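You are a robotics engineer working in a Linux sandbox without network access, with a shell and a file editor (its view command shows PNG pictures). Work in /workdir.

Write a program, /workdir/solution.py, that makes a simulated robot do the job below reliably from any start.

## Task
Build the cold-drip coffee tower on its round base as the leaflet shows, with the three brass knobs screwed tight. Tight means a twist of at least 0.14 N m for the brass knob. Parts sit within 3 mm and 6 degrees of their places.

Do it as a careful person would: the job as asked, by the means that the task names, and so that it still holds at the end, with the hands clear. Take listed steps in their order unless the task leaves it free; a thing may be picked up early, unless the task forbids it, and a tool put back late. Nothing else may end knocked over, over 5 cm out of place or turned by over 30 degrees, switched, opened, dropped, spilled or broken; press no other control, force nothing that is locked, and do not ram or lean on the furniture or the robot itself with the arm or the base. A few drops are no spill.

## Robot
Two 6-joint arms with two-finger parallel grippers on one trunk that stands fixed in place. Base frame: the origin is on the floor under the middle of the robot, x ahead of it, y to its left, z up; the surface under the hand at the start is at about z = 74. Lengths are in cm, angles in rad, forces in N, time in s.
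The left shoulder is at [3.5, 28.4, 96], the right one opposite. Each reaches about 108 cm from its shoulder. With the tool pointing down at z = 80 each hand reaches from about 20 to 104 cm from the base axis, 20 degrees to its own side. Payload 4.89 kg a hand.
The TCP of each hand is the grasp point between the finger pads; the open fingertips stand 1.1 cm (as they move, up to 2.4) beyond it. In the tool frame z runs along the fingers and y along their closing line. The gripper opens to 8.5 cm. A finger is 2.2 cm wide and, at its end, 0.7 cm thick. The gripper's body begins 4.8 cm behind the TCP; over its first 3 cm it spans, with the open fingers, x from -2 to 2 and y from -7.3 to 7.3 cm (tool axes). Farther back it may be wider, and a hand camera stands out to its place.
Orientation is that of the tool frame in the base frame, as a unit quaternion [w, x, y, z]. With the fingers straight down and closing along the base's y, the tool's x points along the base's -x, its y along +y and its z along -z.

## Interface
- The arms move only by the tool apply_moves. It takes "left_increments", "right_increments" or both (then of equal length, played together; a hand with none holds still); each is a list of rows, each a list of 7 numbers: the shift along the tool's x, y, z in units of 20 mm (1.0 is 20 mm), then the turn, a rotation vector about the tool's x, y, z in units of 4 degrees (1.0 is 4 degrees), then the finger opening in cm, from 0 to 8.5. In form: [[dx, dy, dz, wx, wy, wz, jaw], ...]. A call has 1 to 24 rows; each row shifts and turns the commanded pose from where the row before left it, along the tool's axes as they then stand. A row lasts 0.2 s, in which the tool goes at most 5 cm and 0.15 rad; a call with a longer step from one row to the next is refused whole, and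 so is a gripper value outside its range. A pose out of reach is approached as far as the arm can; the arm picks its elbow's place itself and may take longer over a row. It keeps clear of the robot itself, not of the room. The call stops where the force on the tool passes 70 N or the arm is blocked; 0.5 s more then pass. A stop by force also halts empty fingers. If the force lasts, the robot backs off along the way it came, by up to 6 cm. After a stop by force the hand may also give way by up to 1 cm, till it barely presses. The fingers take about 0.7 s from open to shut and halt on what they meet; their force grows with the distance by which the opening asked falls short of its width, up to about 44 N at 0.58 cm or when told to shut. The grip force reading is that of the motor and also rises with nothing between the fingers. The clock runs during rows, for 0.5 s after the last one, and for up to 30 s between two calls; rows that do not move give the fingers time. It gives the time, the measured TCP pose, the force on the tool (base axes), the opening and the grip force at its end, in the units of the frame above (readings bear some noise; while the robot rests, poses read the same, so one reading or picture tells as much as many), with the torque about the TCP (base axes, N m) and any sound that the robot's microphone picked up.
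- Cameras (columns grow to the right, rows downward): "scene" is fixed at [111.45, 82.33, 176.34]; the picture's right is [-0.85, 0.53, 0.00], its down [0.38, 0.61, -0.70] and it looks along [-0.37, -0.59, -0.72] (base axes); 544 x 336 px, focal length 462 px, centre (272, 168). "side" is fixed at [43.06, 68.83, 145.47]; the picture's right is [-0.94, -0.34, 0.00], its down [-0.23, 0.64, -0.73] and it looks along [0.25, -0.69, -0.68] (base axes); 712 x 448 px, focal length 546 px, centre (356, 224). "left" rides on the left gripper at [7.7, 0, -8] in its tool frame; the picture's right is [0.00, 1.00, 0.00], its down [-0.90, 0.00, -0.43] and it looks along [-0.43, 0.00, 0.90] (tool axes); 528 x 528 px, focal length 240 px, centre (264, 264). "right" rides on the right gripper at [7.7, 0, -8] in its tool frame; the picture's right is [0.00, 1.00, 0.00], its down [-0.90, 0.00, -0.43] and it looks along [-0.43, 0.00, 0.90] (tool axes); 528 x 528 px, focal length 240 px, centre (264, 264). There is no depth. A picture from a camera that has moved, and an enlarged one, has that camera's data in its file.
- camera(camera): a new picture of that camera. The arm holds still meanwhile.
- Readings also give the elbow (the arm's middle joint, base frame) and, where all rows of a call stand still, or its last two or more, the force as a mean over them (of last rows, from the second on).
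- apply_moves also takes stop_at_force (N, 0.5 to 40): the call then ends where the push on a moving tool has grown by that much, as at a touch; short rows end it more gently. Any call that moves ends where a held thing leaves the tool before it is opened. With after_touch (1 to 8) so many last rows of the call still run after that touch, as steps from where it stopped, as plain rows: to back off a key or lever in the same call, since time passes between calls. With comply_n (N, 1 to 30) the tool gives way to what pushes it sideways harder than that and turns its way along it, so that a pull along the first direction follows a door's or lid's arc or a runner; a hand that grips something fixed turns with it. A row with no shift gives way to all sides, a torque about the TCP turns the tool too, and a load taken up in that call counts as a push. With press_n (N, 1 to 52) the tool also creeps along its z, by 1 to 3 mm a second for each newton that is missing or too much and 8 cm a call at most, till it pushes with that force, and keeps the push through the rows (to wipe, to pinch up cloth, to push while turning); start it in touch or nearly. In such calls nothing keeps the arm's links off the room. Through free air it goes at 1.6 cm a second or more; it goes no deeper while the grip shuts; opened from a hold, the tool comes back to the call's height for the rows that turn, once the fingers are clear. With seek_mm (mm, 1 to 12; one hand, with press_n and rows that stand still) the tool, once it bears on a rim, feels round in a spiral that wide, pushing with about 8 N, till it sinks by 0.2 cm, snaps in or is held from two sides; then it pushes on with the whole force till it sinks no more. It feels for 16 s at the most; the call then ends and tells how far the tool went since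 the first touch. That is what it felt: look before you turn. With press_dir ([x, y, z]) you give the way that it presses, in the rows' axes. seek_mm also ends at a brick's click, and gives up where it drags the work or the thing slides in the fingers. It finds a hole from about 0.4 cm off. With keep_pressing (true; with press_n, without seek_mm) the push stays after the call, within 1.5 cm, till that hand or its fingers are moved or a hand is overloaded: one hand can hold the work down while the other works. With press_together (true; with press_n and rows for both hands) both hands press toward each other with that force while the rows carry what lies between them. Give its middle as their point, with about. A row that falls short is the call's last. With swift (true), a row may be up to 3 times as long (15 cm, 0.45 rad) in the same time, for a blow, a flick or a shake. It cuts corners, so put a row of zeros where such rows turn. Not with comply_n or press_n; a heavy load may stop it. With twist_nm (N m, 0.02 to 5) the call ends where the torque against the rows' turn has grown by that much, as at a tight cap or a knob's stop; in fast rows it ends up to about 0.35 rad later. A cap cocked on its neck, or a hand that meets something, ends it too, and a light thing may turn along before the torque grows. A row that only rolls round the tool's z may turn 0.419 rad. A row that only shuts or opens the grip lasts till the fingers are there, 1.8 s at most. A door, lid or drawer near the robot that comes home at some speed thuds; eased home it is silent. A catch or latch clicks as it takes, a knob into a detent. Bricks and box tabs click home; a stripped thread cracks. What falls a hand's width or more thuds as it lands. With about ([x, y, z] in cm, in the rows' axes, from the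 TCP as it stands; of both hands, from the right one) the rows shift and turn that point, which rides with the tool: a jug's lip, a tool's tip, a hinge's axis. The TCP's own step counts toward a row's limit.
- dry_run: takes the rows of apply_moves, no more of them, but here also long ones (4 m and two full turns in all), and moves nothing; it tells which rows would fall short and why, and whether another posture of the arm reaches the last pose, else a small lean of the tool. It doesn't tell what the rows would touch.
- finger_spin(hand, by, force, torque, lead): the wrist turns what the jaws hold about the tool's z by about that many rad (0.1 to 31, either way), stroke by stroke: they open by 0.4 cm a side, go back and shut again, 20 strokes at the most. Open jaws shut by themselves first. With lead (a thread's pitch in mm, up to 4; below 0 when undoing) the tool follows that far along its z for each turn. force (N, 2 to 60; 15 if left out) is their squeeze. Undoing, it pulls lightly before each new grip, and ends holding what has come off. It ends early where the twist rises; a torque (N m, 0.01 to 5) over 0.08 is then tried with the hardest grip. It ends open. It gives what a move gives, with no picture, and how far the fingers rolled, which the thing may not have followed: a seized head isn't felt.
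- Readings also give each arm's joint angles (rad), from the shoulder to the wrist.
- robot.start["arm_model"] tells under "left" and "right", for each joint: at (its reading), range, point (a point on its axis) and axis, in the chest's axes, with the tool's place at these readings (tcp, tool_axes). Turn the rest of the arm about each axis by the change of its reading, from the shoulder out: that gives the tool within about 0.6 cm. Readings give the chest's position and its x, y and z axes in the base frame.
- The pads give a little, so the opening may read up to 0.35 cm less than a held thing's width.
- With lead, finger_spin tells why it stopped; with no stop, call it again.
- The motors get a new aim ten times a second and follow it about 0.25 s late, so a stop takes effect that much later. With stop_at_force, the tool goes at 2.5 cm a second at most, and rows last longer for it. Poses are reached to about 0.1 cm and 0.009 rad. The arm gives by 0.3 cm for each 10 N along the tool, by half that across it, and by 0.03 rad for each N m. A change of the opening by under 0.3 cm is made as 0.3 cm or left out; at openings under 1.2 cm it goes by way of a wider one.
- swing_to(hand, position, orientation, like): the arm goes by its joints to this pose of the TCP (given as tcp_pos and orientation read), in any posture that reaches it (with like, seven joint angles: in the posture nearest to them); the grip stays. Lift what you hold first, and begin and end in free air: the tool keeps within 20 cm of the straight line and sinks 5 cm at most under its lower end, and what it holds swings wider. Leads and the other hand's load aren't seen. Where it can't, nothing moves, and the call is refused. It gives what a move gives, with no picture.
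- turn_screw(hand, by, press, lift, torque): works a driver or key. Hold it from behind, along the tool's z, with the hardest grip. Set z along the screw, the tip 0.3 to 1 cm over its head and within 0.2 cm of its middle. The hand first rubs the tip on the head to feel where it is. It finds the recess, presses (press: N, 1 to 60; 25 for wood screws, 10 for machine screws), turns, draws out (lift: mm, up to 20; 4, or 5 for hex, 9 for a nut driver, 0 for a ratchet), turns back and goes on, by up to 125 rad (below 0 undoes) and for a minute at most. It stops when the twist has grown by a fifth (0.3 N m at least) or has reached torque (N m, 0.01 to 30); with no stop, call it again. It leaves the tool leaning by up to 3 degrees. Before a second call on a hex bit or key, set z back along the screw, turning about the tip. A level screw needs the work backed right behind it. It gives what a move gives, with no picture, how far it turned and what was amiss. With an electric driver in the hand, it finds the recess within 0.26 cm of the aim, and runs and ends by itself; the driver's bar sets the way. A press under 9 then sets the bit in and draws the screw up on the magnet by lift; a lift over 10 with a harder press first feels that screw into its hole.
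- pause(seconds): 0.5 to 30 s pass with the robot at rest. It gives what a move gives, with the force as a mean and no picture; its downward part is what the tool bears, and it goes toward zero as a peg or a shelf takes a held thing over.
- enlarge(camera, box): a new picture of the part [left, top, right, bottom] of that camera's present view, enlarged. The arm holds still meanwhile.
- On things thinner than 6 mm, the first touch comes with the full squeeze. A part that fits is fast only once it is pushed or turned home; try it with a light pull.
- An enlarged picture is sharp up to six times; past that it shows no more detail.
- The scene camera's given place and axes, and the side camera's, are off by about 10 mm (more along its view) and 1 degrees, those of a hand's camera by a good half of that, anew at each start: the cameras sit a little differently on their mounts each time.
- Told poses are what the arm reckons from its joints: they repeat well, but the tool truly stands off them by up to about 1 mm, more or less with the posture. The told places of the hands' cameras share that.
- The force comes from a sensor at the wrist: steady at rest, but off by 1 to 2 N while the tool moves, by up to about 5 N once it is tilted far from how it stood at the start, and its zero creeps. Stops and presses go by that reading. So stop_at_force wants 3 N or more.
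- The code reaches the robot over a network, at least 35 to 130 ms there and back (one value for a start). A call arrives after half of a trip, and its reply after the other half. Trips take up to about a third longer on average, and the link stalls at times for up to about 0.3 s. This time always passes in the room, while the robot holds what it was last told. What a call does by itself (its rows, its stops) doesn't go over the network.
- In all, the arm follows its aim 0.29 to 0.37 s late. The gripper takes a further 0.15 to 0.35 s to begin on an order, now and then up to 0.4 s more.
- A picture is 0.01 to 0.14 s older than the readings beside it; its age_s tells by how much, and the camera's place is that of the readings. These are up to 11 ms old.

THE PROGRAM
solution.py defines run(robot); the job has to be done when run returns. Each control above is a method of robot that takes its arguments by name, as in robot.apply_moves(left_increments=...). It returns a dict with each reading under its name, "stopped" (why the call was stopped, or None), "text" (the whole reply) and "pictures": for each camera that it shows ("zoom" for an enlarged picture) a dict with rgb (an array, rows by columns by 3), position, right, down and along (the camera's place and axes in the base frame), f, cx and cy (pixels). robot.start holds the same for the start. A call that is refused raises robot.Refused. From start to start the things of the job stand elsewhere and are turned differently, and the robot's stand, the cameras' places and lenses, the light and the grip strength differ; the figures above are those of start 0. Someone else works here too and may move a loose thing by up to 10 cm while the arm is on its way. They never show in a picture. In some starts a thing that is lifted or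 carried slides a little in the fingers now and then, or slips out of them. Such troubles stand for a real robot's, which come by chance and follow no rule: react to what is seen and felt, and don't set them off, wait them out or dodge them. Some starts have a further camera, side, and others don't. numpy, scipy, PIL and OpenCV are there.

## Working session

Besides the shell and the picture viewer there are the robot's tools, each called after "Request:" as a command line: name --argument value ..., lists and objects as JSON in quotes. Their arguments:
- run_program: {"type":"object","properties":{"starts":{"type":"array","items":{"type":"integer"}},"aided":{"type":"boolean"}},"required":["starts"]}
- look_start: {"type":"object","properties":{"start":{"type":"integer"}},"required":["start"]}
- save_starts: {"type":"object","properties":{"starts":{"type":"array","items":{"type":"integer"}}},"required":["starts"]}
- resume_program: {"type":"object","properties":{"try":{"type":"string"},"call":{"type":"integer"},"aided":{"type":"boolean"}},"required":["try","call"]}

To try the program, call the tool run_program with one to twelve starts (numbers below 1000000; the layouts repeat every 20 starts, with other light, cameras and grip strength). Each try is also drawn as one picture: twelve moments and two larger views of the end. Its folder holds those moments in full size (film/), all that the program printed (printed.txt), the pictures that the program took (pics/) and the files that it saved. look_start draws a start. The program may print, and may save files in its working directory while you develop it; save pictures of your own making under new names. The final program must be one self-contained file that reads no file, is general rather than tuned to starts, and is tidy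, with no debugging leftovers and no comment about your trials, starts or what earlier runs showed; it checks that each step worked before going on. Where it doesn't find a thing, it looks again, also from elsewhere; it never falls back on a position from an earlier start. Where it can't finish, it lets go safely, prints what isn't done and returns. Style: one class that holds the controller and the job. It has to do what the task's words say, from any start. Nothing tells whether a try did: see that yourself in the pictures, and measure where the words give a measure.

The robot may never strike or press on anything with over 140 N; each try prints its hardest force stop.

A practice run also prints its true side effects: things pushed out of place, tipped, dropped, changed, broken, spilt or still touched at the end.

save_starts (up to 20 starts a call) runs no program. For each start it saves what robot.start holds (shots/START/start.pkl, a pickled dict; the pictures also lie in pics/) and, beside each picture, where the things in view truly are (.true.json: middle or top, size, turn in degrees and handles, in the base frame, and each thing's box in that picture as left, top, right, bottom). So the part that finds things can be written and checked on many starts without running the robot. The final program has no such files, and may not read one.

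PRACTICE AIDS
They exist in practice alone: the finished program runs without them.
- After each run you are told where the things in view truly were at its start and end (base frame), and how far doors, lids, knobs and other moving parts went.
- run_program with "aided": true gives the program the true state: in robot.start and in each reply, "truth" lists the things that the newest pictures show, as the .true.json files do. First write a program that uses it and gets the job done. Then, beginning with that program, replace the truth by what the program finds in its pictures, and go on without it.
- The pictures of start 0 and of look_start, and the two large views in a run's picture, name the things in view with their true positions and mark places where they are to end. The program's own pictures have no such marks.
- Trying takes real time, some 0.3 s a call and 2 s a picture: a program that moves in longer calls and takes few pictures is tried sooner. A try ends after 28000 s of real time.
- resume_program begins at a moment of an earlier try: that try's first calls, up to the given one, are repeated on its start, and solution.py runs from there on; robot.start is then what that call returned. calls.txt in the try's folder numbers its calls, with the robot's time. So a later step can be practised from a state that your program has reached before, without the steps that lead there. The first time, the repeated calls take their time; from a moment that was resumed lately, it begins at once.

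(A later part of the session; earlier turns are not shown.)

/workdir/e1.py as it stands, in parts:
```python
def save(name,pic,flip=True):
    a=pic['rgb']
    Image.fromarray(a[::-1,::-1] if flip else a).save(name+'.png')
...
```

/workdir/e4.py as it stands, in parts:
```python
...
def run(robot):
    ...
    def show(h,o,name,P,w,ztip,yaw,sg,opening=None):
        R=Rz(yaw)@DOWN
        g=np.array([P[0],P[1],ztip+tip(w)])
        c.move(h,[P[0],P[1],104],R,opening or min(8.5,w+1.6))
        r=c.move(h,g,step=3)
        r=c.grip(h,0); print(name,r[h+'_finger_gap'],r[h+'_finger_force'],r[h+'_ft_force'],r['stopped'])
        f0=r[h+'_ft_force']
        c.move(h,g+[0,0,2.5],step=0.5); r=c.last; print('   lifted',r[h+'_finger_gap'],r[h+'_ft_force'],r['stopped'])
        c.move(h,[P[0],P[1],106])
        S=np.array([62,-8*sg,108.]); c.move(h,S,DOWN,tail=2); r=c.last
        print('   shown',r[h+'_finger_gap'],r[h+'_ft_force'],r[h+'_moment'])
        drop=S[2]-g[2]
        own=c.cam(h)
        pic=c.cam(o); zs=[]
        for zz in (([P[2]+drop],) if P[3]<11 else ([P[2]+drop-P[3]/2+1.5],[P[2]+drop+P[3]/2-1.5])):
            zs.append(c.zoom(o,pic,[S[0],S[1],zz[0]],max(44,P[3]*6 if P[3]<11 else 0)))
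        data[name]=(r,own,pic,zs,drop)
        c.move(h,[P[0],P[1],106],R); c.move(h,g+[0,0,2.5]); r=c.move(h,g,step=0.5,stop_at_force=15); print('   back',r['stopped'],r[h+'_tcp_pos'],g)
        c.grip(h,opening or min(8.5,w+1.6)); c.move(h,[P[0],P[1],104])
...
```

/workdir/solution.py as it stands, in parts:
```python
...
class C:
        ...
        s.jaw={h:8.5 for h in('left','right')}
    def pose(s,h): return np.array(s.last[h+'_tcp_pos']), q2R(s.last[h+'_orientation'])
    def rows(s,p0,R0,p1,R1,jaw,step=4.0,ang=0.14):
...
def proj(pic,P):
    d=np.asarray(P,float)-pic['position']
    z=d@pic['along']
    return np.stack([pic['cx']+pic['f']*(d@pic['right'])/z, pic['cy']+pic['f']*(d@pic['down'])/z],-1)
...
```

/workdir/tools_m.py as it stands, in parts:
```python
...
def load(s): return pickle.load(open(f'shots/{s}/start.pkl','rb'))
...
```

View /workdir/v/a.png

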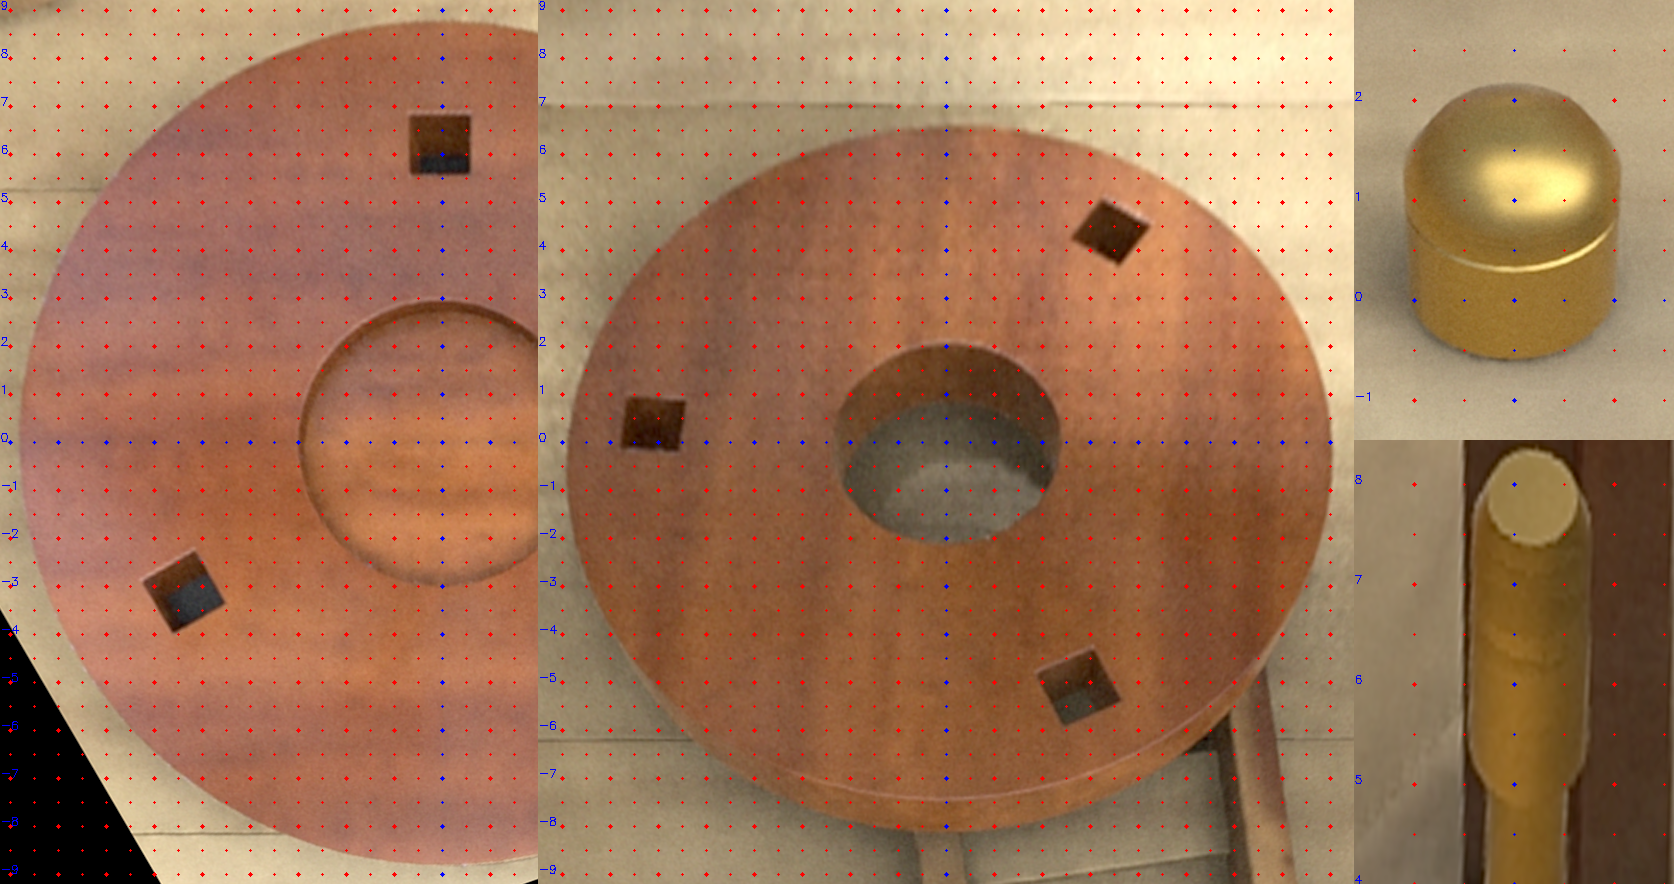

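```bash
cd /workdir; mkdir -p src
cat > src/10_head.py <<'E'
"""Builds the cold-drip coffee tower in the order of its leaflet.

Lengths are in cm and angles in rad. A pose is a 4 x 4 matrix. A part's own frame has its
origin in the middle of its underside and its z along its axis.
"""
from itertools import permutations
from types import SimpleNamespace as Record

import cv2
import numpy as np
from scipy.spatial.transform import Rotation

X, Y, Z = np.eye(3)
HANDS = ("left", "right")
OTHER = {"left": "right", "right": "left"}


# ---------------------------------------------------------------- poses

def turn(vector):
    return Rotation.from_rotvec(vector).as_matrix()


def turn_vector(matrix):
    return Rotation.from_matrix(matrix[:3, :3]).as_rotvec()


def pose_of(place=(0, 0, 0), axes=np.eye(3)):
    pose = np.eye(4)
    pose[:3, :3], pose[:3, 3] = axes, place
    return pose


def upright(place, yaw=0.0):
    return pose_of(place, turn(Z * yaw))


def shifted(pose, shift):
    return pose_of(pose[:3, 3] + shift, pose[:3, :3])


def inverse(pose):
    return pose_of(-pose[:3, 3] @ pose[:3, :3], pose[:3, :3].T)


def carry(pose, points):
    return np.asarray(points, float) @ pose[:3, :3].T + pose[:3, 3]


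def norm(vectors):
    return np.linalg.norm(vectors, axis=-1)


def unit(vectors):
    return vectors / np.maximum(norm(vectors), 1e-9)[..., None]


def wrap(angle, period=2 * np.pi):
    return (angle + period / 2) % period - period / 2


def bearing(vector):
    return np.arctan2(vector[1], vector[0])


def radial(angles):
    angles = np.asarray(angles, float)
    return np.stack([np.cos(angles), np.sin(angles), 0 * angles], -1)


def yaw_of(pose):
    return bearing(pose[:3, 0])


def lean_of(pose):
    return np.arccos(np.clip(pose[2, 2], -1, 1))

E
cat > src/20_shapes.py <<'E'

# ---------------------------------------------------------------- the parts

SOCKET_RADIUS = 6.2     # of the circle on which the square sockets lie
SOCKET_HALF = 0.64
EDGE_STEP = 0.2         # between the points that sample an edge


def circle_edge(radius, z):
    angles = np.linspace(0, 2 * np.pi, int(np.clip(2 * np.pi * radius / EDGE_STEP, 16, 120)), False)
    return np.hstack([radius * radial(angles) + z * Z, radial(angles + np.pi / 2)])


def straight_edge(start, end):
    count = int(np.clip(norm(end - start) / EDGE_STEP, 3, 30))
    points = start + np.linspace(0, 1, count + 2)[1:-1, None] * (end - start)
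    return np.hstack([points, np.tile(unit(end - start), (count, 1))])


def square_corners(half, middle, yaw=0.0):
    return middle + half * np.sqrt(2) * radial(yaw + np.pi / 4 + np.arange(4) * np.pi / 2)


def square_edge(half, middle, yaw=0.0):
    corners = square_corners(half, middle, yaw)
    return np.vstack([straight_edge(corners[i - 1], corners[i]) for i in range(4)])


def socket_angles(count):
    return np.arange(count) * 2 * np.pi / count


def shape(rounds=(), squares=(), bores=(), circles=(), sockets=0, dome=0.0, glass=False, tint=(0, 0, 0)):
    """A part made of round and square pieces and bores, each (radius or half width, from z, to z).

    tint is how it differs from the table in brightness, redness and yellowness.
    """
    height = max(piece[2] for piece in (*rounds, *squares))
    edges = [circle_edge(r, z) for r, *ends in rounds for z in ends]
    edges += [circle_edge(r, top) for r, _, top in bores] + [circle_edge(r, z) for r, z in circles]
    for half, bottom, top in squares:
        edges += [square_edge(half, bottom * Z), square_edge(half, top * Z)]
        edges += [straight_edge(c + bottom * Z, c + top * Z) for c in square_corners(half, 0 * Z)]
    edges += [square_edge(SOCKET_HALF, SOCKET_RADIUS * radial(a) + height * Z, a) for a in socket_angles(sockets)]
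    radius = max([piece[0] for piece in rounds] + [piece[0] * np.sqrt(2) for piece in squares])
    return Record(rounds=rounds, squares=squares, bores=bores, sockets=sockets, dome=dome, glass=glass,
                  edges=np.vstack(edges), height=height + dome, radius=radius, tint=np.array(tint))


WOOD, GLASS, BRASS = (-0.6, 0.45, 0.05), (-0.05, -0.17, -0.2), (-0.3, 0.06, 0.55)
SHAPES = {
    "base": shape([(8.8, 0, 2.4)], bores=[(2.96, 2.0, 2.4)], sockets=3, tint=WOOD),
    "coaster": shape([(2.9, 0, 1.2)], tint=(0.0, 0.1, 0.08)),
    "carafe": shape([(2.85, 0, 7.3)], bores=[(2.57, 0.4, 7.3)], glass=True, tint=GLASS),
    "funnel": shape([(2.5, 0, 0.8), (2.8, 0.8, 1.8)], tint=(-0.8, -0.25, -0.5)),
    "long post": shape(squares=[(0.6, 0, 1.1), (0.99, 1.1, 13.7), (0.6, 13.7, 14.65)], tint=WOOD),
    "middle shelf": shape([(7.95, 0, 1.4)], bores=[(2.35, 0, 1.4)], sockets=6, tint=WOOD),
    "brew cylinder": shape([(2.27, 0, 8.6), (2.85, 3.4, 4.0)], bores=[(1.97, 0.4, 8.6)], glass=True, tint=GLASS),
    "basket": shape([(1.9, 0.2, 5.6), (2.5, 5.6, 6.7)], bores=[(1.85, 5.4, 6.7)], tint=(0.2, -0.28, -0.55)),
    "shower disk": shape([(1.78, 0, 0.75), (2.5, 0.75, 1.6)], tint=(0.5, -0.2, -0.38)),
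    "short post": shape([(0.3, 11.6, 13.1)], [(0.6, 0, 1.1), (0.99, 1.1, 10.6), (0.6, 10.6, 11.55)], tint=WOOD),
    "top shelf": shape([(7.95, 0, 1.4)], bores=[(2.35, 0, 1.4)], sockets=3, tint=WOOD),
    "knob": shape([(1.0, 0, 1.27)], dome=1.0, tint=BRASS),
    "flask": shape([(2.28, 0, 2.0), (2.87, 2.0, 10.0)], bores=[(2.57, 2.4, 10.0)],
                   circles=[(0.9, 4.0), (0.45, 4.0)], glass=True, tint=GLASS),
    "valve stem": shape([(0.4, 0.6, 10.6), (0.6, 10.6, 13.0)], tint=BRASS),
    "flask lid": shape([(2.5, 0, 0.8), (2.87, 0.8, 1.85)], bores=[(0.7, 0, 1.85)], tint=WOOD),
}


def depth_in(form, points):
    """How deep points, in the part's frame, lie inside it; negative outside."""
    z, round_r, square_r = points[..., 2], norm(points[..., :2]), np.abs(points[..., :2]).max(-1)
    depth = np.full(z.shape, -np.inf)
    for pieces, r in ((form.rounds, round_r), (form.squares, square_r)):
        for size, bottom, top in pieces:
            depth = np.maximum(depth, np.minimum(size - r, np.minimum(z - bottom, top - z)))
    if form.dome:
        depth = np.maximum(depth, form.dome - norm(points - (form.height - form.dome) * Z))
    for size, bottom, _ in form.bores:
        depth = np.minimum(depth, np.maximum(round_r - size, bottom - z if bottom else -np.inf))
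    return depth


def outline(form, eye):
    """The edges (points and directions) that an eye sees of a part, all in the part's frame."""
    edges = [form.edges]
    for radius, bottom, top in form.rounds:
        if norm(eye[:2]) > 1.1 * radius:
            for side in radius * radial(bearing(eye) + np.array([-1, 1]) * np.arccos(radius / norm(eye[:2]))):
                edges.append(straight_edge(side + bottom * Z, side + top * Z))
    if form.dome:
        middle = (form.height - form.dome) * Z
        sight = unit(eye - middle)
        across = unit(np.cross(Z, sight))
        axes = np.array([across, np.cross(sight, across), sight])
        arc = circle_edge(form.dome, 0)
        arc = arc[arc[:, 1] > 0]
        edges.append(np.hstack([arc[:, :3] @ axes + middle, arc[:, 3:] @ axes]))
    edges = np.vstack(edges)
    if not form.glass:
        edges = edges[depth_in(form, sight_lines(edges[:, :3], eye)).max(1) < 0.01]
    return edges[:, :3], edges[:, 3:]


def sight_lines(points, eye):
    return points[:, None] + np.geomspace(0.06, 18, 30)[:, None] * unit(eye - points)[:, None]

E
cat > src/30_vision.py <<'E'

# ---------------------------------------------------------------- seeing

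CAMERA_PLACE = np.array([7.7, 0.0, -8.0])   # in the tool's frame
CAMERA_PITCH = 0.445                        # between its line of sight and the tool's z
PICTURE_SIZE = 528
FAINT = 0.08                                # the step in a picture that counts as half an edge


def colour_planes(rgb):
    """Brightness, redness and yellowness, on log scales so that shade leaves the last two alone."""
    r, g, b = np.moveaxis(np.log(cv2.GaussianBlur(rgb.astype(np.float32), (0, 0), 0.8) + 12), -1, 0)
    return np.dstack([(r + g + b) / 3, r - g, g - b])


def project(view, points):
    local = carry(inverse(view.pose), points)
    return view.middle + view.f * local[..., :2] / np.maximum(local[..., 2:], 1e-3)


def sample(view, points):
    """The colours at which a view shows points, and which of them lie in the picture."""
    pixels = (project(view, points) - 0.5).astype(np.float32)
    flat = pixels.reshape(len(pixels), -1, 2)
    colours = cv2.remap(view.image, flat, None, cv2.INTER_LINEAR, borderMode=cv2.BORDER_REPLICATE)
    return colours.reshape(*pixels.shape[:-1], 3), ((pixels > 1) & (pixels < PICTURE_SIZE - 2)).all(-1)


def behind_fingers(view, points):
    """Which points the camera's own gripper hides."""
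    to_tool = inverse(view.tool)
    eye, local = carry(to_tool, view.pose[:3, 3]), carry(to_tool, points)
    hidden = np.zeros(local.shape[:-1], bool)
    for x in (2.0, 1.2, 0.4, -0.4, -1.2):
        share = (eye[0] - x) / np.maximum(eye[0] - local[..., 0], 1e-6)
        y, z = (np.abs(eye[1] + share * (local[..., 1] - eye[1])), eye[2] + share * (local[..., 2] - eye[2]))
        tip = tip_length(view.gap)
        pad = (x < 1.5) & (z < tip + 0.1) & (y > view.gap / 2 - 0.05) & (y < view.gap / 2 + 1.6)
        links = (z < tip - 3.2) & ((y > view.gap / 2 - 0.1 + 0.7 * np.minimum(z - tip + 4.5, 0)) | (z < -4.3))
        hidden |= (share < 1) & (pad | links)
    return hidden


def seen_edges(view, form, pose, screens=()):
    """The edge points of a part that a view shows, with their directions along and across the edge."""
    eye = view.pose[:3, 3]
    points, along = outline(form, carry(inverse(pose), eye))
    points, along = carry(pose, points), along @ pose[:3, :3].T
    across = np.cross(unit(points - eye), along)
    keep = (norm(across) > 0.2) & ~behind_fingers(view, points)
    for screen in screens:
        if not screen.form.glass and norm(screen.pose[:3, 3] - pose[:3, 3]) < 30:
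            keep &= depth_in(screen.form, carry(inverse(screen.pose), sight_lines(points, eye))).max(1) < 0.03
    return points[keep], along[keep], unit(across[keep])


def find_edges(view, points, along, across, reach):
    """For each model point, the offset of the best edge across it within reach, and its strength (0 to 1)."""
    pixel = norm(points - view.pose[:3, 3]).mean() / view.f
    reach = max(reach, 1.5 * pixel)
    step = max(0.6 * pixel, reach / 16)
    count = int(np.ceil(reach / step))
    offsets = np.arange(-count - 3, count + 4) * step
    line = points[:, None] + offsets[:, None] * across[:, None]
    colours, inside = zip(*(sample(view, line + s * along[:, None]) for s in (-0.07, 0.0, 0.07)))
    profile = np.mean(colours, 0) * (1.0, 1.4, 1.4)
    steps = norm(profile[:, 4:] - profile[:, :-4])
    before, here, after = steps[:, :-2], steps[:, 1:-1], steps[:, 2:]
    strength = here ** 2 / (here ** 2 + FAINT ** 2) * ((here >= before) & (here > after))
    merit = np.sqrt(here) * strength * np.exp(-2 * (offsets[3:-3] / reach) ** 2)
    best = (np.arange(len(points)), merit.argmax(1))
    fine = 0.5 * (after - before)[best] / np.maximum((2 * here - before - after)[best], 1e-6)
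    return offsets[3:-3][best[1]] + step * np.clip(fine, -0.5, 0.5), strength[best] * inside[1].all(1), inside[1].all(1)


def edge_equations(view, form, pose, reach, screens=()):
    """One view's evidence on a part's pose: edge points, directions across, offsets and weights."""
    points, along, across = seen_edges(view, form, pose, screens)
    if len(points):
        offset, strength, inside = find_edges(view, points, along, across, reach)
        return points[inside], across[inside], offset[inside], strength[inside]
    return points, across, np.zeros(0), np.zeros(0)


def robust_step(rows, offsets, weights, scale, prior, drift):
    """Least squares that discounts outliers; drift is how far the unknowns have left their priors."""
    step = np.zeros(rows.shape[1])
    stiffness = 1 / np.square(prior)
    for width in (2.0, 1.2, 0.8, 0.8):
        w = weights / (1 + ((offsets - rows @ step) / (width * scale)) ** 2) ** 2 / (9 * scale ** 2)
        step = np.linalg.solve((rows.T * w) @ rows + np.diag(stiffness), (rows.T * w) @ offsets - stiffness * drift)
    return step


def nudged(pose, step, frame):
    """A pose after a shift and a turn, both given in the axes and about the origin of a frame."""
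    return frame @ pose_of(step[:3], turn(step[3:6])) @ inverse(frame) @ pose


def fit(views, form, pose, prior, reaches=(0.6, 0.4, 0.25, 0.15, 0.1, 0.1), frame=None, screens=()):
    """Fits a part's pose to the edges in views; returns it with the share of its edges that were found.

    prior holds how far it may be off in shift and turn, along the axes of frame.
    """
    drift, quality = np.zeros(6), 0.0
    for reach in reaches:
        about = pose_of(carry(pose, form.height / 2 * Z)) if frame is None else frame
        found = [edge_equations(view, form, pose, reach, screens) for view in views]
        points, across, offsets, weights = (np.concatenate(column) for column in zip(*found))
        if len(points) < 12:
            return pose, 0.0
        rows = np.hstack([across @ about[:3, :3], np.cross(points - about[:3, 3], across) @ about[:3, :3]])
        step = robust_step(rows, offsets, weights, 0.4 * reach, np.asarray(prior), drift)
        pose, drift = nudged(pose, step, about), drift + step
        quality = np.mean(weights * (np.abs(offsets - rows @ step) < 0.07))
    return pose, quality


def fit_mount(views, base):
    """Finds how a hand's camera sits on its mount from its views of the base, and the base's pose with it."""
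    form, mount, drift = SHAPES["base"], np.eye(4), np.zeros(12)
    prior = np.array([2, 2, 0.3, 1e-3, 1e-3, 0.2] + [0.5] * 3 + [0.015] * 3)
    for reach in (1.0, 0.8, 0.6, 0.4, 0.25, 0.15, 0.1, 0.1, 0.1):
        rows, offsets, weights = [], [], []
        for view in views:
            view.pose = view.told @ mount
            points, across, offset, weight = edge_equations(view, form, base, reach)
            axes, arm = view.pose[:3, :3], points - view.pose[:3, 3]
            rows.append(np.hstack([across, np.cross(points - base[:3, 3], across),
                                   -across @ axes, -np.cross(arm, across) @ axes]))
            offsets.append(offset)
            weights.append(weight)
        rows, offsets, weights = np.vstack(rows), np.concatenate(offsets), np.concatenate(weights)
        step = robust_step(rows, offsets, weights, 0.4 * reach, prior, drift)
        base, mount = nudged(base, step, pose_of(base[:3, 3])), mount @ pose_of(step[6:9], turn(step[9:]))
        drift += step
    return mount, base, np.mean(weights * (np.abs(offsets - rows @ step) < 0.07))

E
cat > src/40_hand.py <<'E'

# ---------------------------------------------------------------- the hand

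def tip_length(gap):
    """How far the fingertips stand beyond the TCP at an opening."""
    return np.sqrt(5.75 ** 2 - (gap / 2 - 0.55) ** 2) - 3.3

E
cat > dv.py <<'E'
import glob,pickle,time
from PIL import Image
exec(''.join(open(f).read() for f in sorted(glob.glob('/workdir/src/*.py')) if int(f.split('/')[-1][:2])<50))
def mkview(h,r,pic,mount=np.eye(4)):
    q=r[h+'_orientation']; tool=pose_of(r[h+'_tcp_pos'],Rotation.from_quat([*q[1:],q[0]]).as_matrix())
    told=pose_of(pic['position'],Rotation.from_matrix(np.array([pic['right'],pic['down'],pic['along']]).T).as_matrix())
    return Record(hand=h,image=colour_planes(pic['rgb']),rgb=pic['rgb'],told=told,pose=told@mount,f=pic['f'],middle=np.array([pic['cx'],pic['cy']]),tool=tool,gap=min(8.5,r[h+'_finger_gap']))
def draw(view,items,scale=1,screens=()):
    a=view.rgb if hasattr(view,'rgb') else (np.clip(np.exp(view.image[...,:1])-12,0,255).repeat(3,2)).astype(np.uint8)
    a=cv2.resize(a,None,fx=scale,fy=scale,interpolation=cv2.INTER_CUBIC)
    for form,pose in items:
        P,_,_=seen_edges(view,form,pose,screens)
        for u,v in project(view,P)*scale:
            if 0<=u<a.shape[1] and 0<=v<a.shape[0]: a[int(v):int(v)+1+(scale>1),int(u):int(u)+1+(scale>1)]=(0,255,0)
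    return a
def grid(ims,n,path='/workdir/v/a.png',w=None):
    ims=[cv2.resize(i,(w,w),interpolation=cv2.INTER_AREA) if w else i for i in ims]
    while len(ims)%n: ims.append(ims[0]*0)
    Image.fromarray(np.vstack([np.hstack(ims[i:i+n]) for i in range(0,len(ims),n)])).save(path)
np.set_printoptions(precision=2,suppress=True,linewidth=170)
E
cat > t_cal.py <<'E'
from dv import *
out={}
for f in sorted(glob.glob('runs/00[89]_*/sv.pkl')):
    T,sv,cal=pickle.load(open(f,'rb')); b=[x for x in T if x['name']=='tower base'][0]
    B=upright([*b['centre'][:2],74],np.radians(b['yaw']+90)); out[f]={}
    for h in HANDS:
        V=[mkview(*c) for c in cal if c[0]==h]; t=time.time()
        m,base,q=fit_mount(V,upright(B[:3,3]+[0.5,-0.4,0],yaw_of(B)+0.05)); out[f][h]=m
        per=[fit([v],SHAPES['base'],base,[1,1,1e-3,1e-4,1e-4,1],(0.1,0.1))[0] for v in V]
        print(f[9:17],h,m[:3,3],np.degrees(turn_vector(m)),'base err',base[:3,3]-B[:3,3],'%.1f'%np.degrees(wrap(yaw_of(base)-yaw_of(B))),'q %.2f'%q,'spread %.3f'%max(norm(p[:3,3]-base[:3,3]) for p in per))
pickle.dump(out,open('v/mounts.pkl','wb'))
E
python3 t_cal.py
```

```text
start0/s left [-0.29  0.08  0.02] [-0.04  0.31 -0.52] base err [-0.01  0.02  0.09] -0.1 q 0.91 spread 0.035
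start0/s right [-0.14 -0.33 -0.34] [-0.62 -0.11  0.02] base err [-0.    0.05 -0.12] 0.5 q 0.88 spread 0.015
start105 left [-0.13  0.23 -0.82] [ 0.12 -0.05 -0.12] base err [ 0.14 -0.07  0.12] 0.3 q 0.91 spread 0.012
start105 right [-0.12  0.18 -0.27] [-0.38 -0.18 -0.15] base err [ 0.04 -0.01 -0.13] 0.4 q 0.92 spread 0.008
start126 left [-0.22 -0.35 -0.37] [-0.22  0.46 -0.27] base err [-0.03  0.03 -0.07] -0.2 q 0.89 spread 0.028
start126 right [-0.16 -0.3   0.88] [-0.12 -0.2   0.09] base err [-0.03  0.05  0.  ] 0.1 q 0.90 spread 0.020
start147 left [ 0.13 -0.03  0.52] [-0.22  0.08  0.25] base err [-0.    0.07 -0.06] 0.3 q 0.85 spread 0.036
start147 right [ 0.24 -0.62  1.24] [-0.08  0.05  0.26] base err [ 0.04  0.06 -0.02] 0.8 q 0.91 spread 0.014
start168 left [-0.06 -0.03  0.1 ] [0.36 0.28 0.09] base err [ 0.03  0.07 -0.04] 0.2 q 0.89 spread 0.018
start168 right [-0.19 -0.42  1.48] [ 0.46  0.1  -0.4 ] base err [-0.    0.16  0.07] 0.5 q 0.89 spread 0.015
start189 left [ 0.31 -0.46 -0.51] [-0.19 -0.14 -0.17] base err [-0.05 -0.07 -0.05] -0.5 q 0.91 spread 0.014
start189 right [-0.41 -0.03 -0.2 ] [-0.19  0.63 -0.44] base err [-0.06 -0.04 -0.04] -0.3 q 0.90 spread 0.010
start21/ left [ 0.42 -0.69  0.91] [-0.37  0.59 -0.12] base err [0.03 0.02 0.15] 0.1 q 0.90 spread 0.023
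start21/ right [ 0.11 -0.14  0.18] [-0.22  0.34 -0.3 ] base err [-0.06  0.09 -0.09] 0.0 q 0.86 spread 0.031
start210 left [ 0.14 -0.34  0.28] [-0.6   0.53 -0.58] base err [-0.09 -0.13  0.05] -0.3 q 0.90 spread 0.025
start210 right [-0.4   0.55  0.64] [-0.01  0.1   0.09] base err [-0.01 -0.05 -0.08] 0.4 q 0.88 spread 0.032
start231 left [-0.3  -0.57 -0.56] [ 0.36 -0.13  0.29] base err [ 0.05  0.04 -0.06] -0.4 q 0.90 spread 0.031
start231 right [0.07 0.35 0.37] [-0.23  0.21  0.05] base err [0.03 0.03 0.06] -0.5 q 0.90 spread 0.049
start252 left [-0.44  0.11  0.23] [ 0.23 -0.19 -0.27] base err [-0.03 -0.07 -0.06] -0.1 q 0.89 spread 0.015
start252 right [-0.19  0.06  0.05] [ 0.11 -0.03 -0.32] base err [ 0.04 -0.07 -0.07] 0.1 q 0.89 spread 0.019
start42/ left [0.17 0.08 0.09] [-0.16 -0.31 -0.25] base err [-0.01  0.    0.05] -0.4 q 0.87 spread 0.054
start42/ right [-0.1   0.04 -0.28] [-0.69 -0.25  0.24] base err [ 0.75 -0.66 -0.01] 0.2 q 0.34 spread 0.030
start63/ left [-0.04  0.61  0.82] [ 0.74 -0.5   0.27] base err [ 0.08  0.03 -0.05] 0.4 q 0.90 spread 0.052
start63/ right [0.19 0.13 0.56] [-0.16  0.35  0.18] base err [0.01 0.15 0.22] 0.0 q 0.92 spread 0.025
start84/ left [-0.49 -0.07 -0.43] [-0.42  0.22 -0.25] base err [-0.12 -0.07 -0.09] 0.1 q 0.89 spread 0.017
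start84/ right [-0.01  0.27  1.06] [ 0.25 -0.13  0.03] base err [-0.13 -0.02 -0.11] 0.7 q 0.89 spread 0.019
```

```bash
cd /workdir; python3 - <<'E'
s=open('src/30_vision.py').read()
i=s.index('def fit_mount')
s=s[:i]+'''def fit_mount(views, sightings):
    """Finds how a hand's camera sits on its mount, and the base's pose with it.

    sightings holds the base's pose as each view alone puts it.
    """
    form, mount, base, drift = SHAPES["base"], np.eye(4), sightings[0], np.zeros(12)
    in_camera = [inverse(view.pose) @ pose for view, pose in zip(views, sightings)]
    prior = np.array([2, 2, 0.3, 1e-3, 1e-3, 0.2] + [0.5] * 3 + [0.015] * 3)
    for stage, reach in enumerate((1.5, 0.6, 0.3, 0.2, 0.15, 0.1, 0.1, 0.1)):
        rows, offsets, weights = [], [], []
        for view, sighting in zip(views, in_camera):
            view.pose = view.told @ mount
            pose = view.pose @ sighting if stage < 2 else base
            points, across, offset, weight = edge_equations(view, form, pose, 0.1 if stage < 2 else reach)
            axes, arm = view.pose[:3, :3], points - view.pose[:3, 3]
            rows.append(np.hstack([across, np.cross(points - base[:3, 3], across),
                                   -across @ axes, -np.cross(arm, across) @ axes]))
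            offsets.append(offset + np.sum(across * (points - carry(base @ inverse(pose), points)), 1))
            weights.append(weight)
        rows, offsets, weights = np.vstack(rows), np.concatenate(offsets), np.concatenate(weights)
        step = robust_step(rows, offsets, weights, 0.4 * reach, prior, drift)
        base, mount = nudged(base, step, pose_of(base[:3, 3])), mount @ pose_of(step[6:9], turn(step[9:]))
        drift += step
    return mount, base, np.mean(weights * (np.abs(offsets - rows @ step) < 0.07))


# ---------------------------------------------------------------- finding

CELL = 0.25
ON_TABLE = (1, 1, 1e-3, 1e-4, 1e-4, 1e-4)       # priors for fit
TURNED_ON_TABLE = (1, 1, 1e-3, 1e-4, 1e-4, 0.2)
PROPPED = (1, 1, 1, 0.15, 0.15, 0.2)


def table_tint(views):
    """The colour of the table top in a camera's views: that of most of their tan pixels."""
    pixels = np.vstack([view.image[::4, ::4].reshape(-1, 3) for view in views])
    return np.median(pixels[(pixels[:, 2] > 0.22) & (pixels[:, 1] < 0.45)], 0)


def level_grid(middle, half_sizes):
    xs, ys = (np.arange(m - h, m + h, CELL) for m, h in zip(middle, half_sizes))
    return np.dstack(np.broadcast_arrays(xs[:, None], ys[None], 0.0))


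def plan_view(view, grid, z):
    """A view redrawn on a level plane, less the table's colour, and where it shows that plane."""
    colours, inside = sample(view, grid + z * Z)
    inside[inside] = ~behind_fingers(view, grid[inside] + z * Z)
    return colours - view.table.astype(np.float32), inside.astype(np.float32)


def ring_kernel(inner, outer):
    size = int(outer / CELL) + 2
    a, b = np.mgrid[-size:size + 1, -size:size + 1] * CELL
    r = np.hypot(a, b)
    kernel = np.clip((outer - r) / CELL + 0.5, 0, 1) * np.clip((r - inner) / CELL + 0.5 + (inner <= 0), 0, 1)
    return (kernel / kernel.sum()).astype(np.float32), np.arctan2(b, a)


def ring_mean(image, inner, outer):
    return cv2.filter2D(image, -1, ring_kernel(inner, outer)[0], borderType=cv2.BORDER_CONSTANT)


def roundness(colours, inside, radius, slack):
    """How well the edges of a plan view follow a circle about each of its cells."""
    da, db = (cv2.Sobel(colours, -1, *order, scale=0.25) * np.float32((1.0, 1.4, 1.4)) for order in ((0, 1), (1, 0)))
    aa, bb, ab = (da * da).sum(2), (db * db).sum(2), (da * db).sum(2)
    gain = inside / (aa + bb + np.float32(FAINT ** 2))
    kernel, angle = ring_kernel(radius - slack, radius + slack)
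    return sum(cv2.filter2D(field * gain, -1, (kernel * wave).astype(np.float32), borderType=cv2.BORDER_CONSTANT)
               for field, wave in ((aa - bb, np.cos(2 * angle)), (2 * ab, np.sin(2 * angle))))


def face_of(form):
    """The ring (inner radius, outer radius, z) on which a standing part shows its own colour."""
    if form.glass:
        return 1.0, 0.8 * form.rounds[0][0], form.height / 2
    if form.dome:
        return 0.0, 0.8 * form.radius, form.height - form.dome
    return max([bore[0] + 0.1 for bore in form.bores], default=0.0), form.radius - 0.15, form.height


def likeness(form, colour):
    """How much a colour, taken relative to the table's, is that of a part (0 to 1)."""
    size = norm(form.tint[1:])
    along = colour[..., 1:] @ form.tint[1:] / size
    aside = colour[..., 1:] @ np.array([-form.tint[2], form.tint[1]]) / size
    miss = ((colour[..., 0] - form.tint[0]) / 0.6) ** 2 + ((along - size) / (0.03 + 0.45 * size)) ** 2
    return np.exp(-0.5 * (miss + (aside / (0.05 + 0.25 * size)) ** 2))


def peaks(score, grid, count, apart):
    score, places = score.copy(), []
    for _ in range(count):
        cell = np.unravel_index(score.argmax(), score.shape)
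        if score[cell] <= 0.02:
            break
        places.append(grid[cell])
        score[norm(grid - grid[cell]) < apart] = 0
    return places


def likely_places(views, form, grid, foot, count):
    """Where a round part may stand with its foot at a height, the likeliest place first."""
    inner, outer, face_z = face_of(form)
    radius, _, rim_z = max(form.rounds, key=lambda piece: piece[2])
    total, seen = 0.0, 0.0
    for view in views:
        colours, inside = plan_view(view, grid, foot + rim_z)
        if inside.any():
            edge = roundness(colours, inside, radius, 0.12 + 0.03 * radius)
            share = ring_mean(inside, 0, radius + 0.3)
            if face_z != rim_z:
                colours, inside = plan_view(view, grid, foot + face_z)
            tint = ring_mean(colours * inside[..., None], inner, outer) / (ring_mean(inside, inner, outer)[..., None] + 1e-3)
            total = total + share ** 2 * np.maximum(edge, 0) * (0.15 + likeness(form, tint))
            seen = seen + share ** 3
    return peaks(total / (seen + 0.4), grid, count, min(form.radius, 3.0)) if np.ndim(total) else []


def showing(views, form, pose):
    """The views that show most of a part."""
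    points = carry(pose, form.edges[::7, :3])
    return [v for v in views if np.mean(sample(v, points[None])[1] & ~behind_fingers(v, points)) > 0.7]


def colour_match(views, form, pose):
    inner, outer, z = face_of(form)
    points = carry(pose, np.linspace(inner, outer, 6)[1:-1, None, None] * radial(socket_angles(24)) + z * Z)
    matches = []
    for view in views:
        colours, inside = sample(view, points)
        inside &= ~behind_fingers(view, points)
        if inside.any():
            matches.append(likeness(form, np.median(colours[inside], 0) - view.table))
    return np.mean(matches) if matches else 0.0


def socket_yaw(views, form, pose):
    """The yaw at which the sockets of the base or a shelf fall on dark spots, and how dark the palest is."""
    angles = socket_angles(180)
    radii = SOCKET_RADIUS + np.linspace(-0.35, 0.35, 5)
    points = carry(pose, radii[:, None, None] * radial(angles) + form.height * Z)
    dark = []
    for view in views:
        colours, inside = sample(view, points)
        bright = colours[..., 0].mean(0)
        around = np.minimum(np.roll(bright, 6), np.roll(bright, -6))
        dark.append(np.where(inside.all(0), around - bright, np.nan))
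    dark = np.nansum(dark, 0) / np.maximum(np.isfinite(dark).sum(0), 1)
    dark = np.mean([np.roll(dark, k) for k in (-1, 0, 1)], 0).reshape(form.sockets, -1)
    best = np.minimum(dark, 0.5).mean(0).argmax()
    return angles[best], np.sort(dark[:, best])[form.sockets // 3]


def examine(views, name, pose):
    """Fits a part to where it roughly lies on the table; returns its pose and the trust in that (0 to 1)."""
    form = SHAPES[name]
    views = showing(views, form, pose)
    if not views:
        return pose, 0.0
    if not form.sockets:
        pose, quality = fit(views, form, pose, ON_TABLE, (0.4, 0.25, 0.15, 0.1))
        return pose, quality * np.sqrt(colour_match(views, form, pose))
    plain = Record(**{**vars(form), "edges": form.edges[norm(form.edges[:, :2]) - 5 < -1].tolist()})
    plain.edges = form.edges[np.abs(norm(form.edges[:, :2]) - SOCKET_RADIUS) > 1.2]
    prior = (1, 1, 0.3, 1e-3, 1e-3, 0.2) if name == "base" else PROPPED
    pose, _ = fit(views, plain, pose, prior, (1.0, 0.8, 0.6, 0.4))
    pose = pose @ upright(0 * Z, socket_yaw(views, form, pose)[0])
    pose, quality = fit(views, form, pose, prior)
    six_holes = socket_yaw(views, SHAPES["middle shelf"], pose @ upright((form.height - 1.4) * Z))[1] > 0.15
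    return pose, quality * (1.0 if six_holes == (form.sockets == 6) else 0.4)


def sightings_of(views, name, grid, table, count=5):
    """The places in a grid where a round part may be, as (trust, pose), the best first."""
    foot = table + (1.2 if "shelf" in name else 0.0)
    found = [examine(views, name, upright(place + foot * Z))[::-1]
             for place in likely_places(views, SHAPES[name], grid, foot, count)]
    return sorted(found, key=lambda sighting: -sighting[0])

'''
s=s.replace('''    plain = Record(**{**vars(form), "edges": form.edges[norm(form.edges[:, :2]) - 5 < -1].tolist()})
    plain.edges = form.edges[np.abs(norm(form.edges[:, :2]) - SOCKET_RADIUS) > 1.2]
''','''    plain = shape(form.rounds, bores=form.bores)
''')
open('src/30_vision.py','w').write(s)
E
cat >> dv.py <<'E'
TN={'tower base':'base','cork coaster':'coaster','drip carafe':'carafe','funnel lid':'funnel','coffee basket':'basket','water flask':'flask'}
def tposes(T):
    o={}
    for x in T:
        n=TN.get(x['name'],x['name'])
        if n in SHAPES: o.setdefault(n,[]).append(upright(np.array(x['centre'])-SHAPES[n].height/2*Z,np.radians(x['yaw']+90)))
    return o
E
cat > t_det.py <<'E'
from dv import *
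import sys
out={}
G=level_grid((72,-5),(36,72))
for f in sorted(glob.glob('runs/00[89]_*/sv.pkl')):
    T,sv,cal=pickle.load(open(f,'rb')); TP=tposes(T); out[f]={}
    S=[mkview(*c) for c in sv]
    tt={h:table_tint([v for v in S if v.hand==h]) for h in HANDS}
    for v in S: v.table=tt[v.hand]
    t=time.time(); msg=''
    for h in HANDS:
        c=sightings_of([v for v in S if v.hand==h],'base',G,74,3); B=c[0][1]
        V=[mkview(*c) for c in cal if c[0]==h]; si=[]
        for v in V:
            v.table=tt[h]; tr,p=sightings_of([v],'base',level_grid(B[:2,3],(13,13)),74,1)[0]
            si.append(upright([*p[:2,3],p[2,3]],yaw_of(B)+wrap(yaw_of(p)-yaw_of(B),2*np.pi/3)))
        m,base,q=fit_mount(V,si); out[f][h]=m
        msg+=' %s %s e%s q%.2f'%(h[0],np.array([x[0] for x in c]),base[:3,3]-TP['base'][0][:3,3],q)
    print(f[9:17],msg,'%.1fs'%(time.time()-t))
pickle.dump(out,open('v/mounts.pkl','wb'))
E
python3 t_det.py
```

```text
start0/s  l [0.73 0.19 0.  ] e[-0.01  0.02  0.09] q0.91 r [0.49 0.17 0.16] e[-0.    0.05 -0.14] q0.88 3.0s
start105  l [0.7  0.19 0.15] e[ 0.14 -0.07  0.1 ] q0.91 r [0.84 0.2  0.17] e[ 0.04 -0.01 -0.14] q0.92 2.9s
start126  l [0.71 0.21 0.15] e[-0.03  0.03 -0.09] q0.89 r [0.58 0.22 0.21] e[-0.02  0.05  0.04] q0.90 2.8s
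start147  l [0.55 0.13 0.08] e[0.   0.06 0.03] q0.85 r [0.49 0.17 0.11] e[0.05 0.07 0.1 ] q0.91 2.7s
start168  l [0.63 0.16 0.12] e[ 0.03  0.07 -0.04] q0.89 r [0.28 0.16 0.  ] e[-0.    0.16  0.09] q0.89 2.7s
start189  l [0.63 0.2  0.12] e[-0.06 -0.07 -0.06] q0.91 r [0.67 0.17 0.11] e[-0.06 -0.04 -0.05] q0.90 2.8s
start21/  l [0.71 0.15 0.09] e[-0.94  0.31  0.71] q0.36 r [0.54 0.16 0.12] e[-0.06  0.09 -0.09] q0.86 2.9s
start210  l [0.74 0.15 0.14] e[-0.09 -0.13  0.08] q0.91 r [0.56 0.24 0.16] e[-0.01 -0.05 -0.07] q0.88 2.8s
start231  l [0.6  0.2  0.19] e[ 0.05  0.04 -0.07] q0.90 r [0.68 0.16 0.16] e[0.03 0.03 0.07] q0.90 3.0s
start252  l [0.61 0.18 0.18] e[-0.03 -0.07 -0.05] q0.89 r [0.53 0.25 0.18] e[ 0.04 -0.07 -0.06] q0.89 2.8s
start42/  l [0.64 0.2  0.13] e[-0.01  0.    0.06] q0.87 r [0.7  0.2  0.13] e[-0.01  0.02 -0.08] q0.91 1.9s
start63/  l [0.62 0.27 0.12] e[0.08 0.02 0.21] q0.84 r [0.65 0.16 0.  ] e[0.01 0.15 0.27] q0.92 1.8s
start84/  l [0.38 0.24 0.23] e[-0.12 -0.07 -0.11] q0.89 r [0.69 0.21 0.12] e[-0.13 -0.02 -0.06] q0.89 1.9s
```

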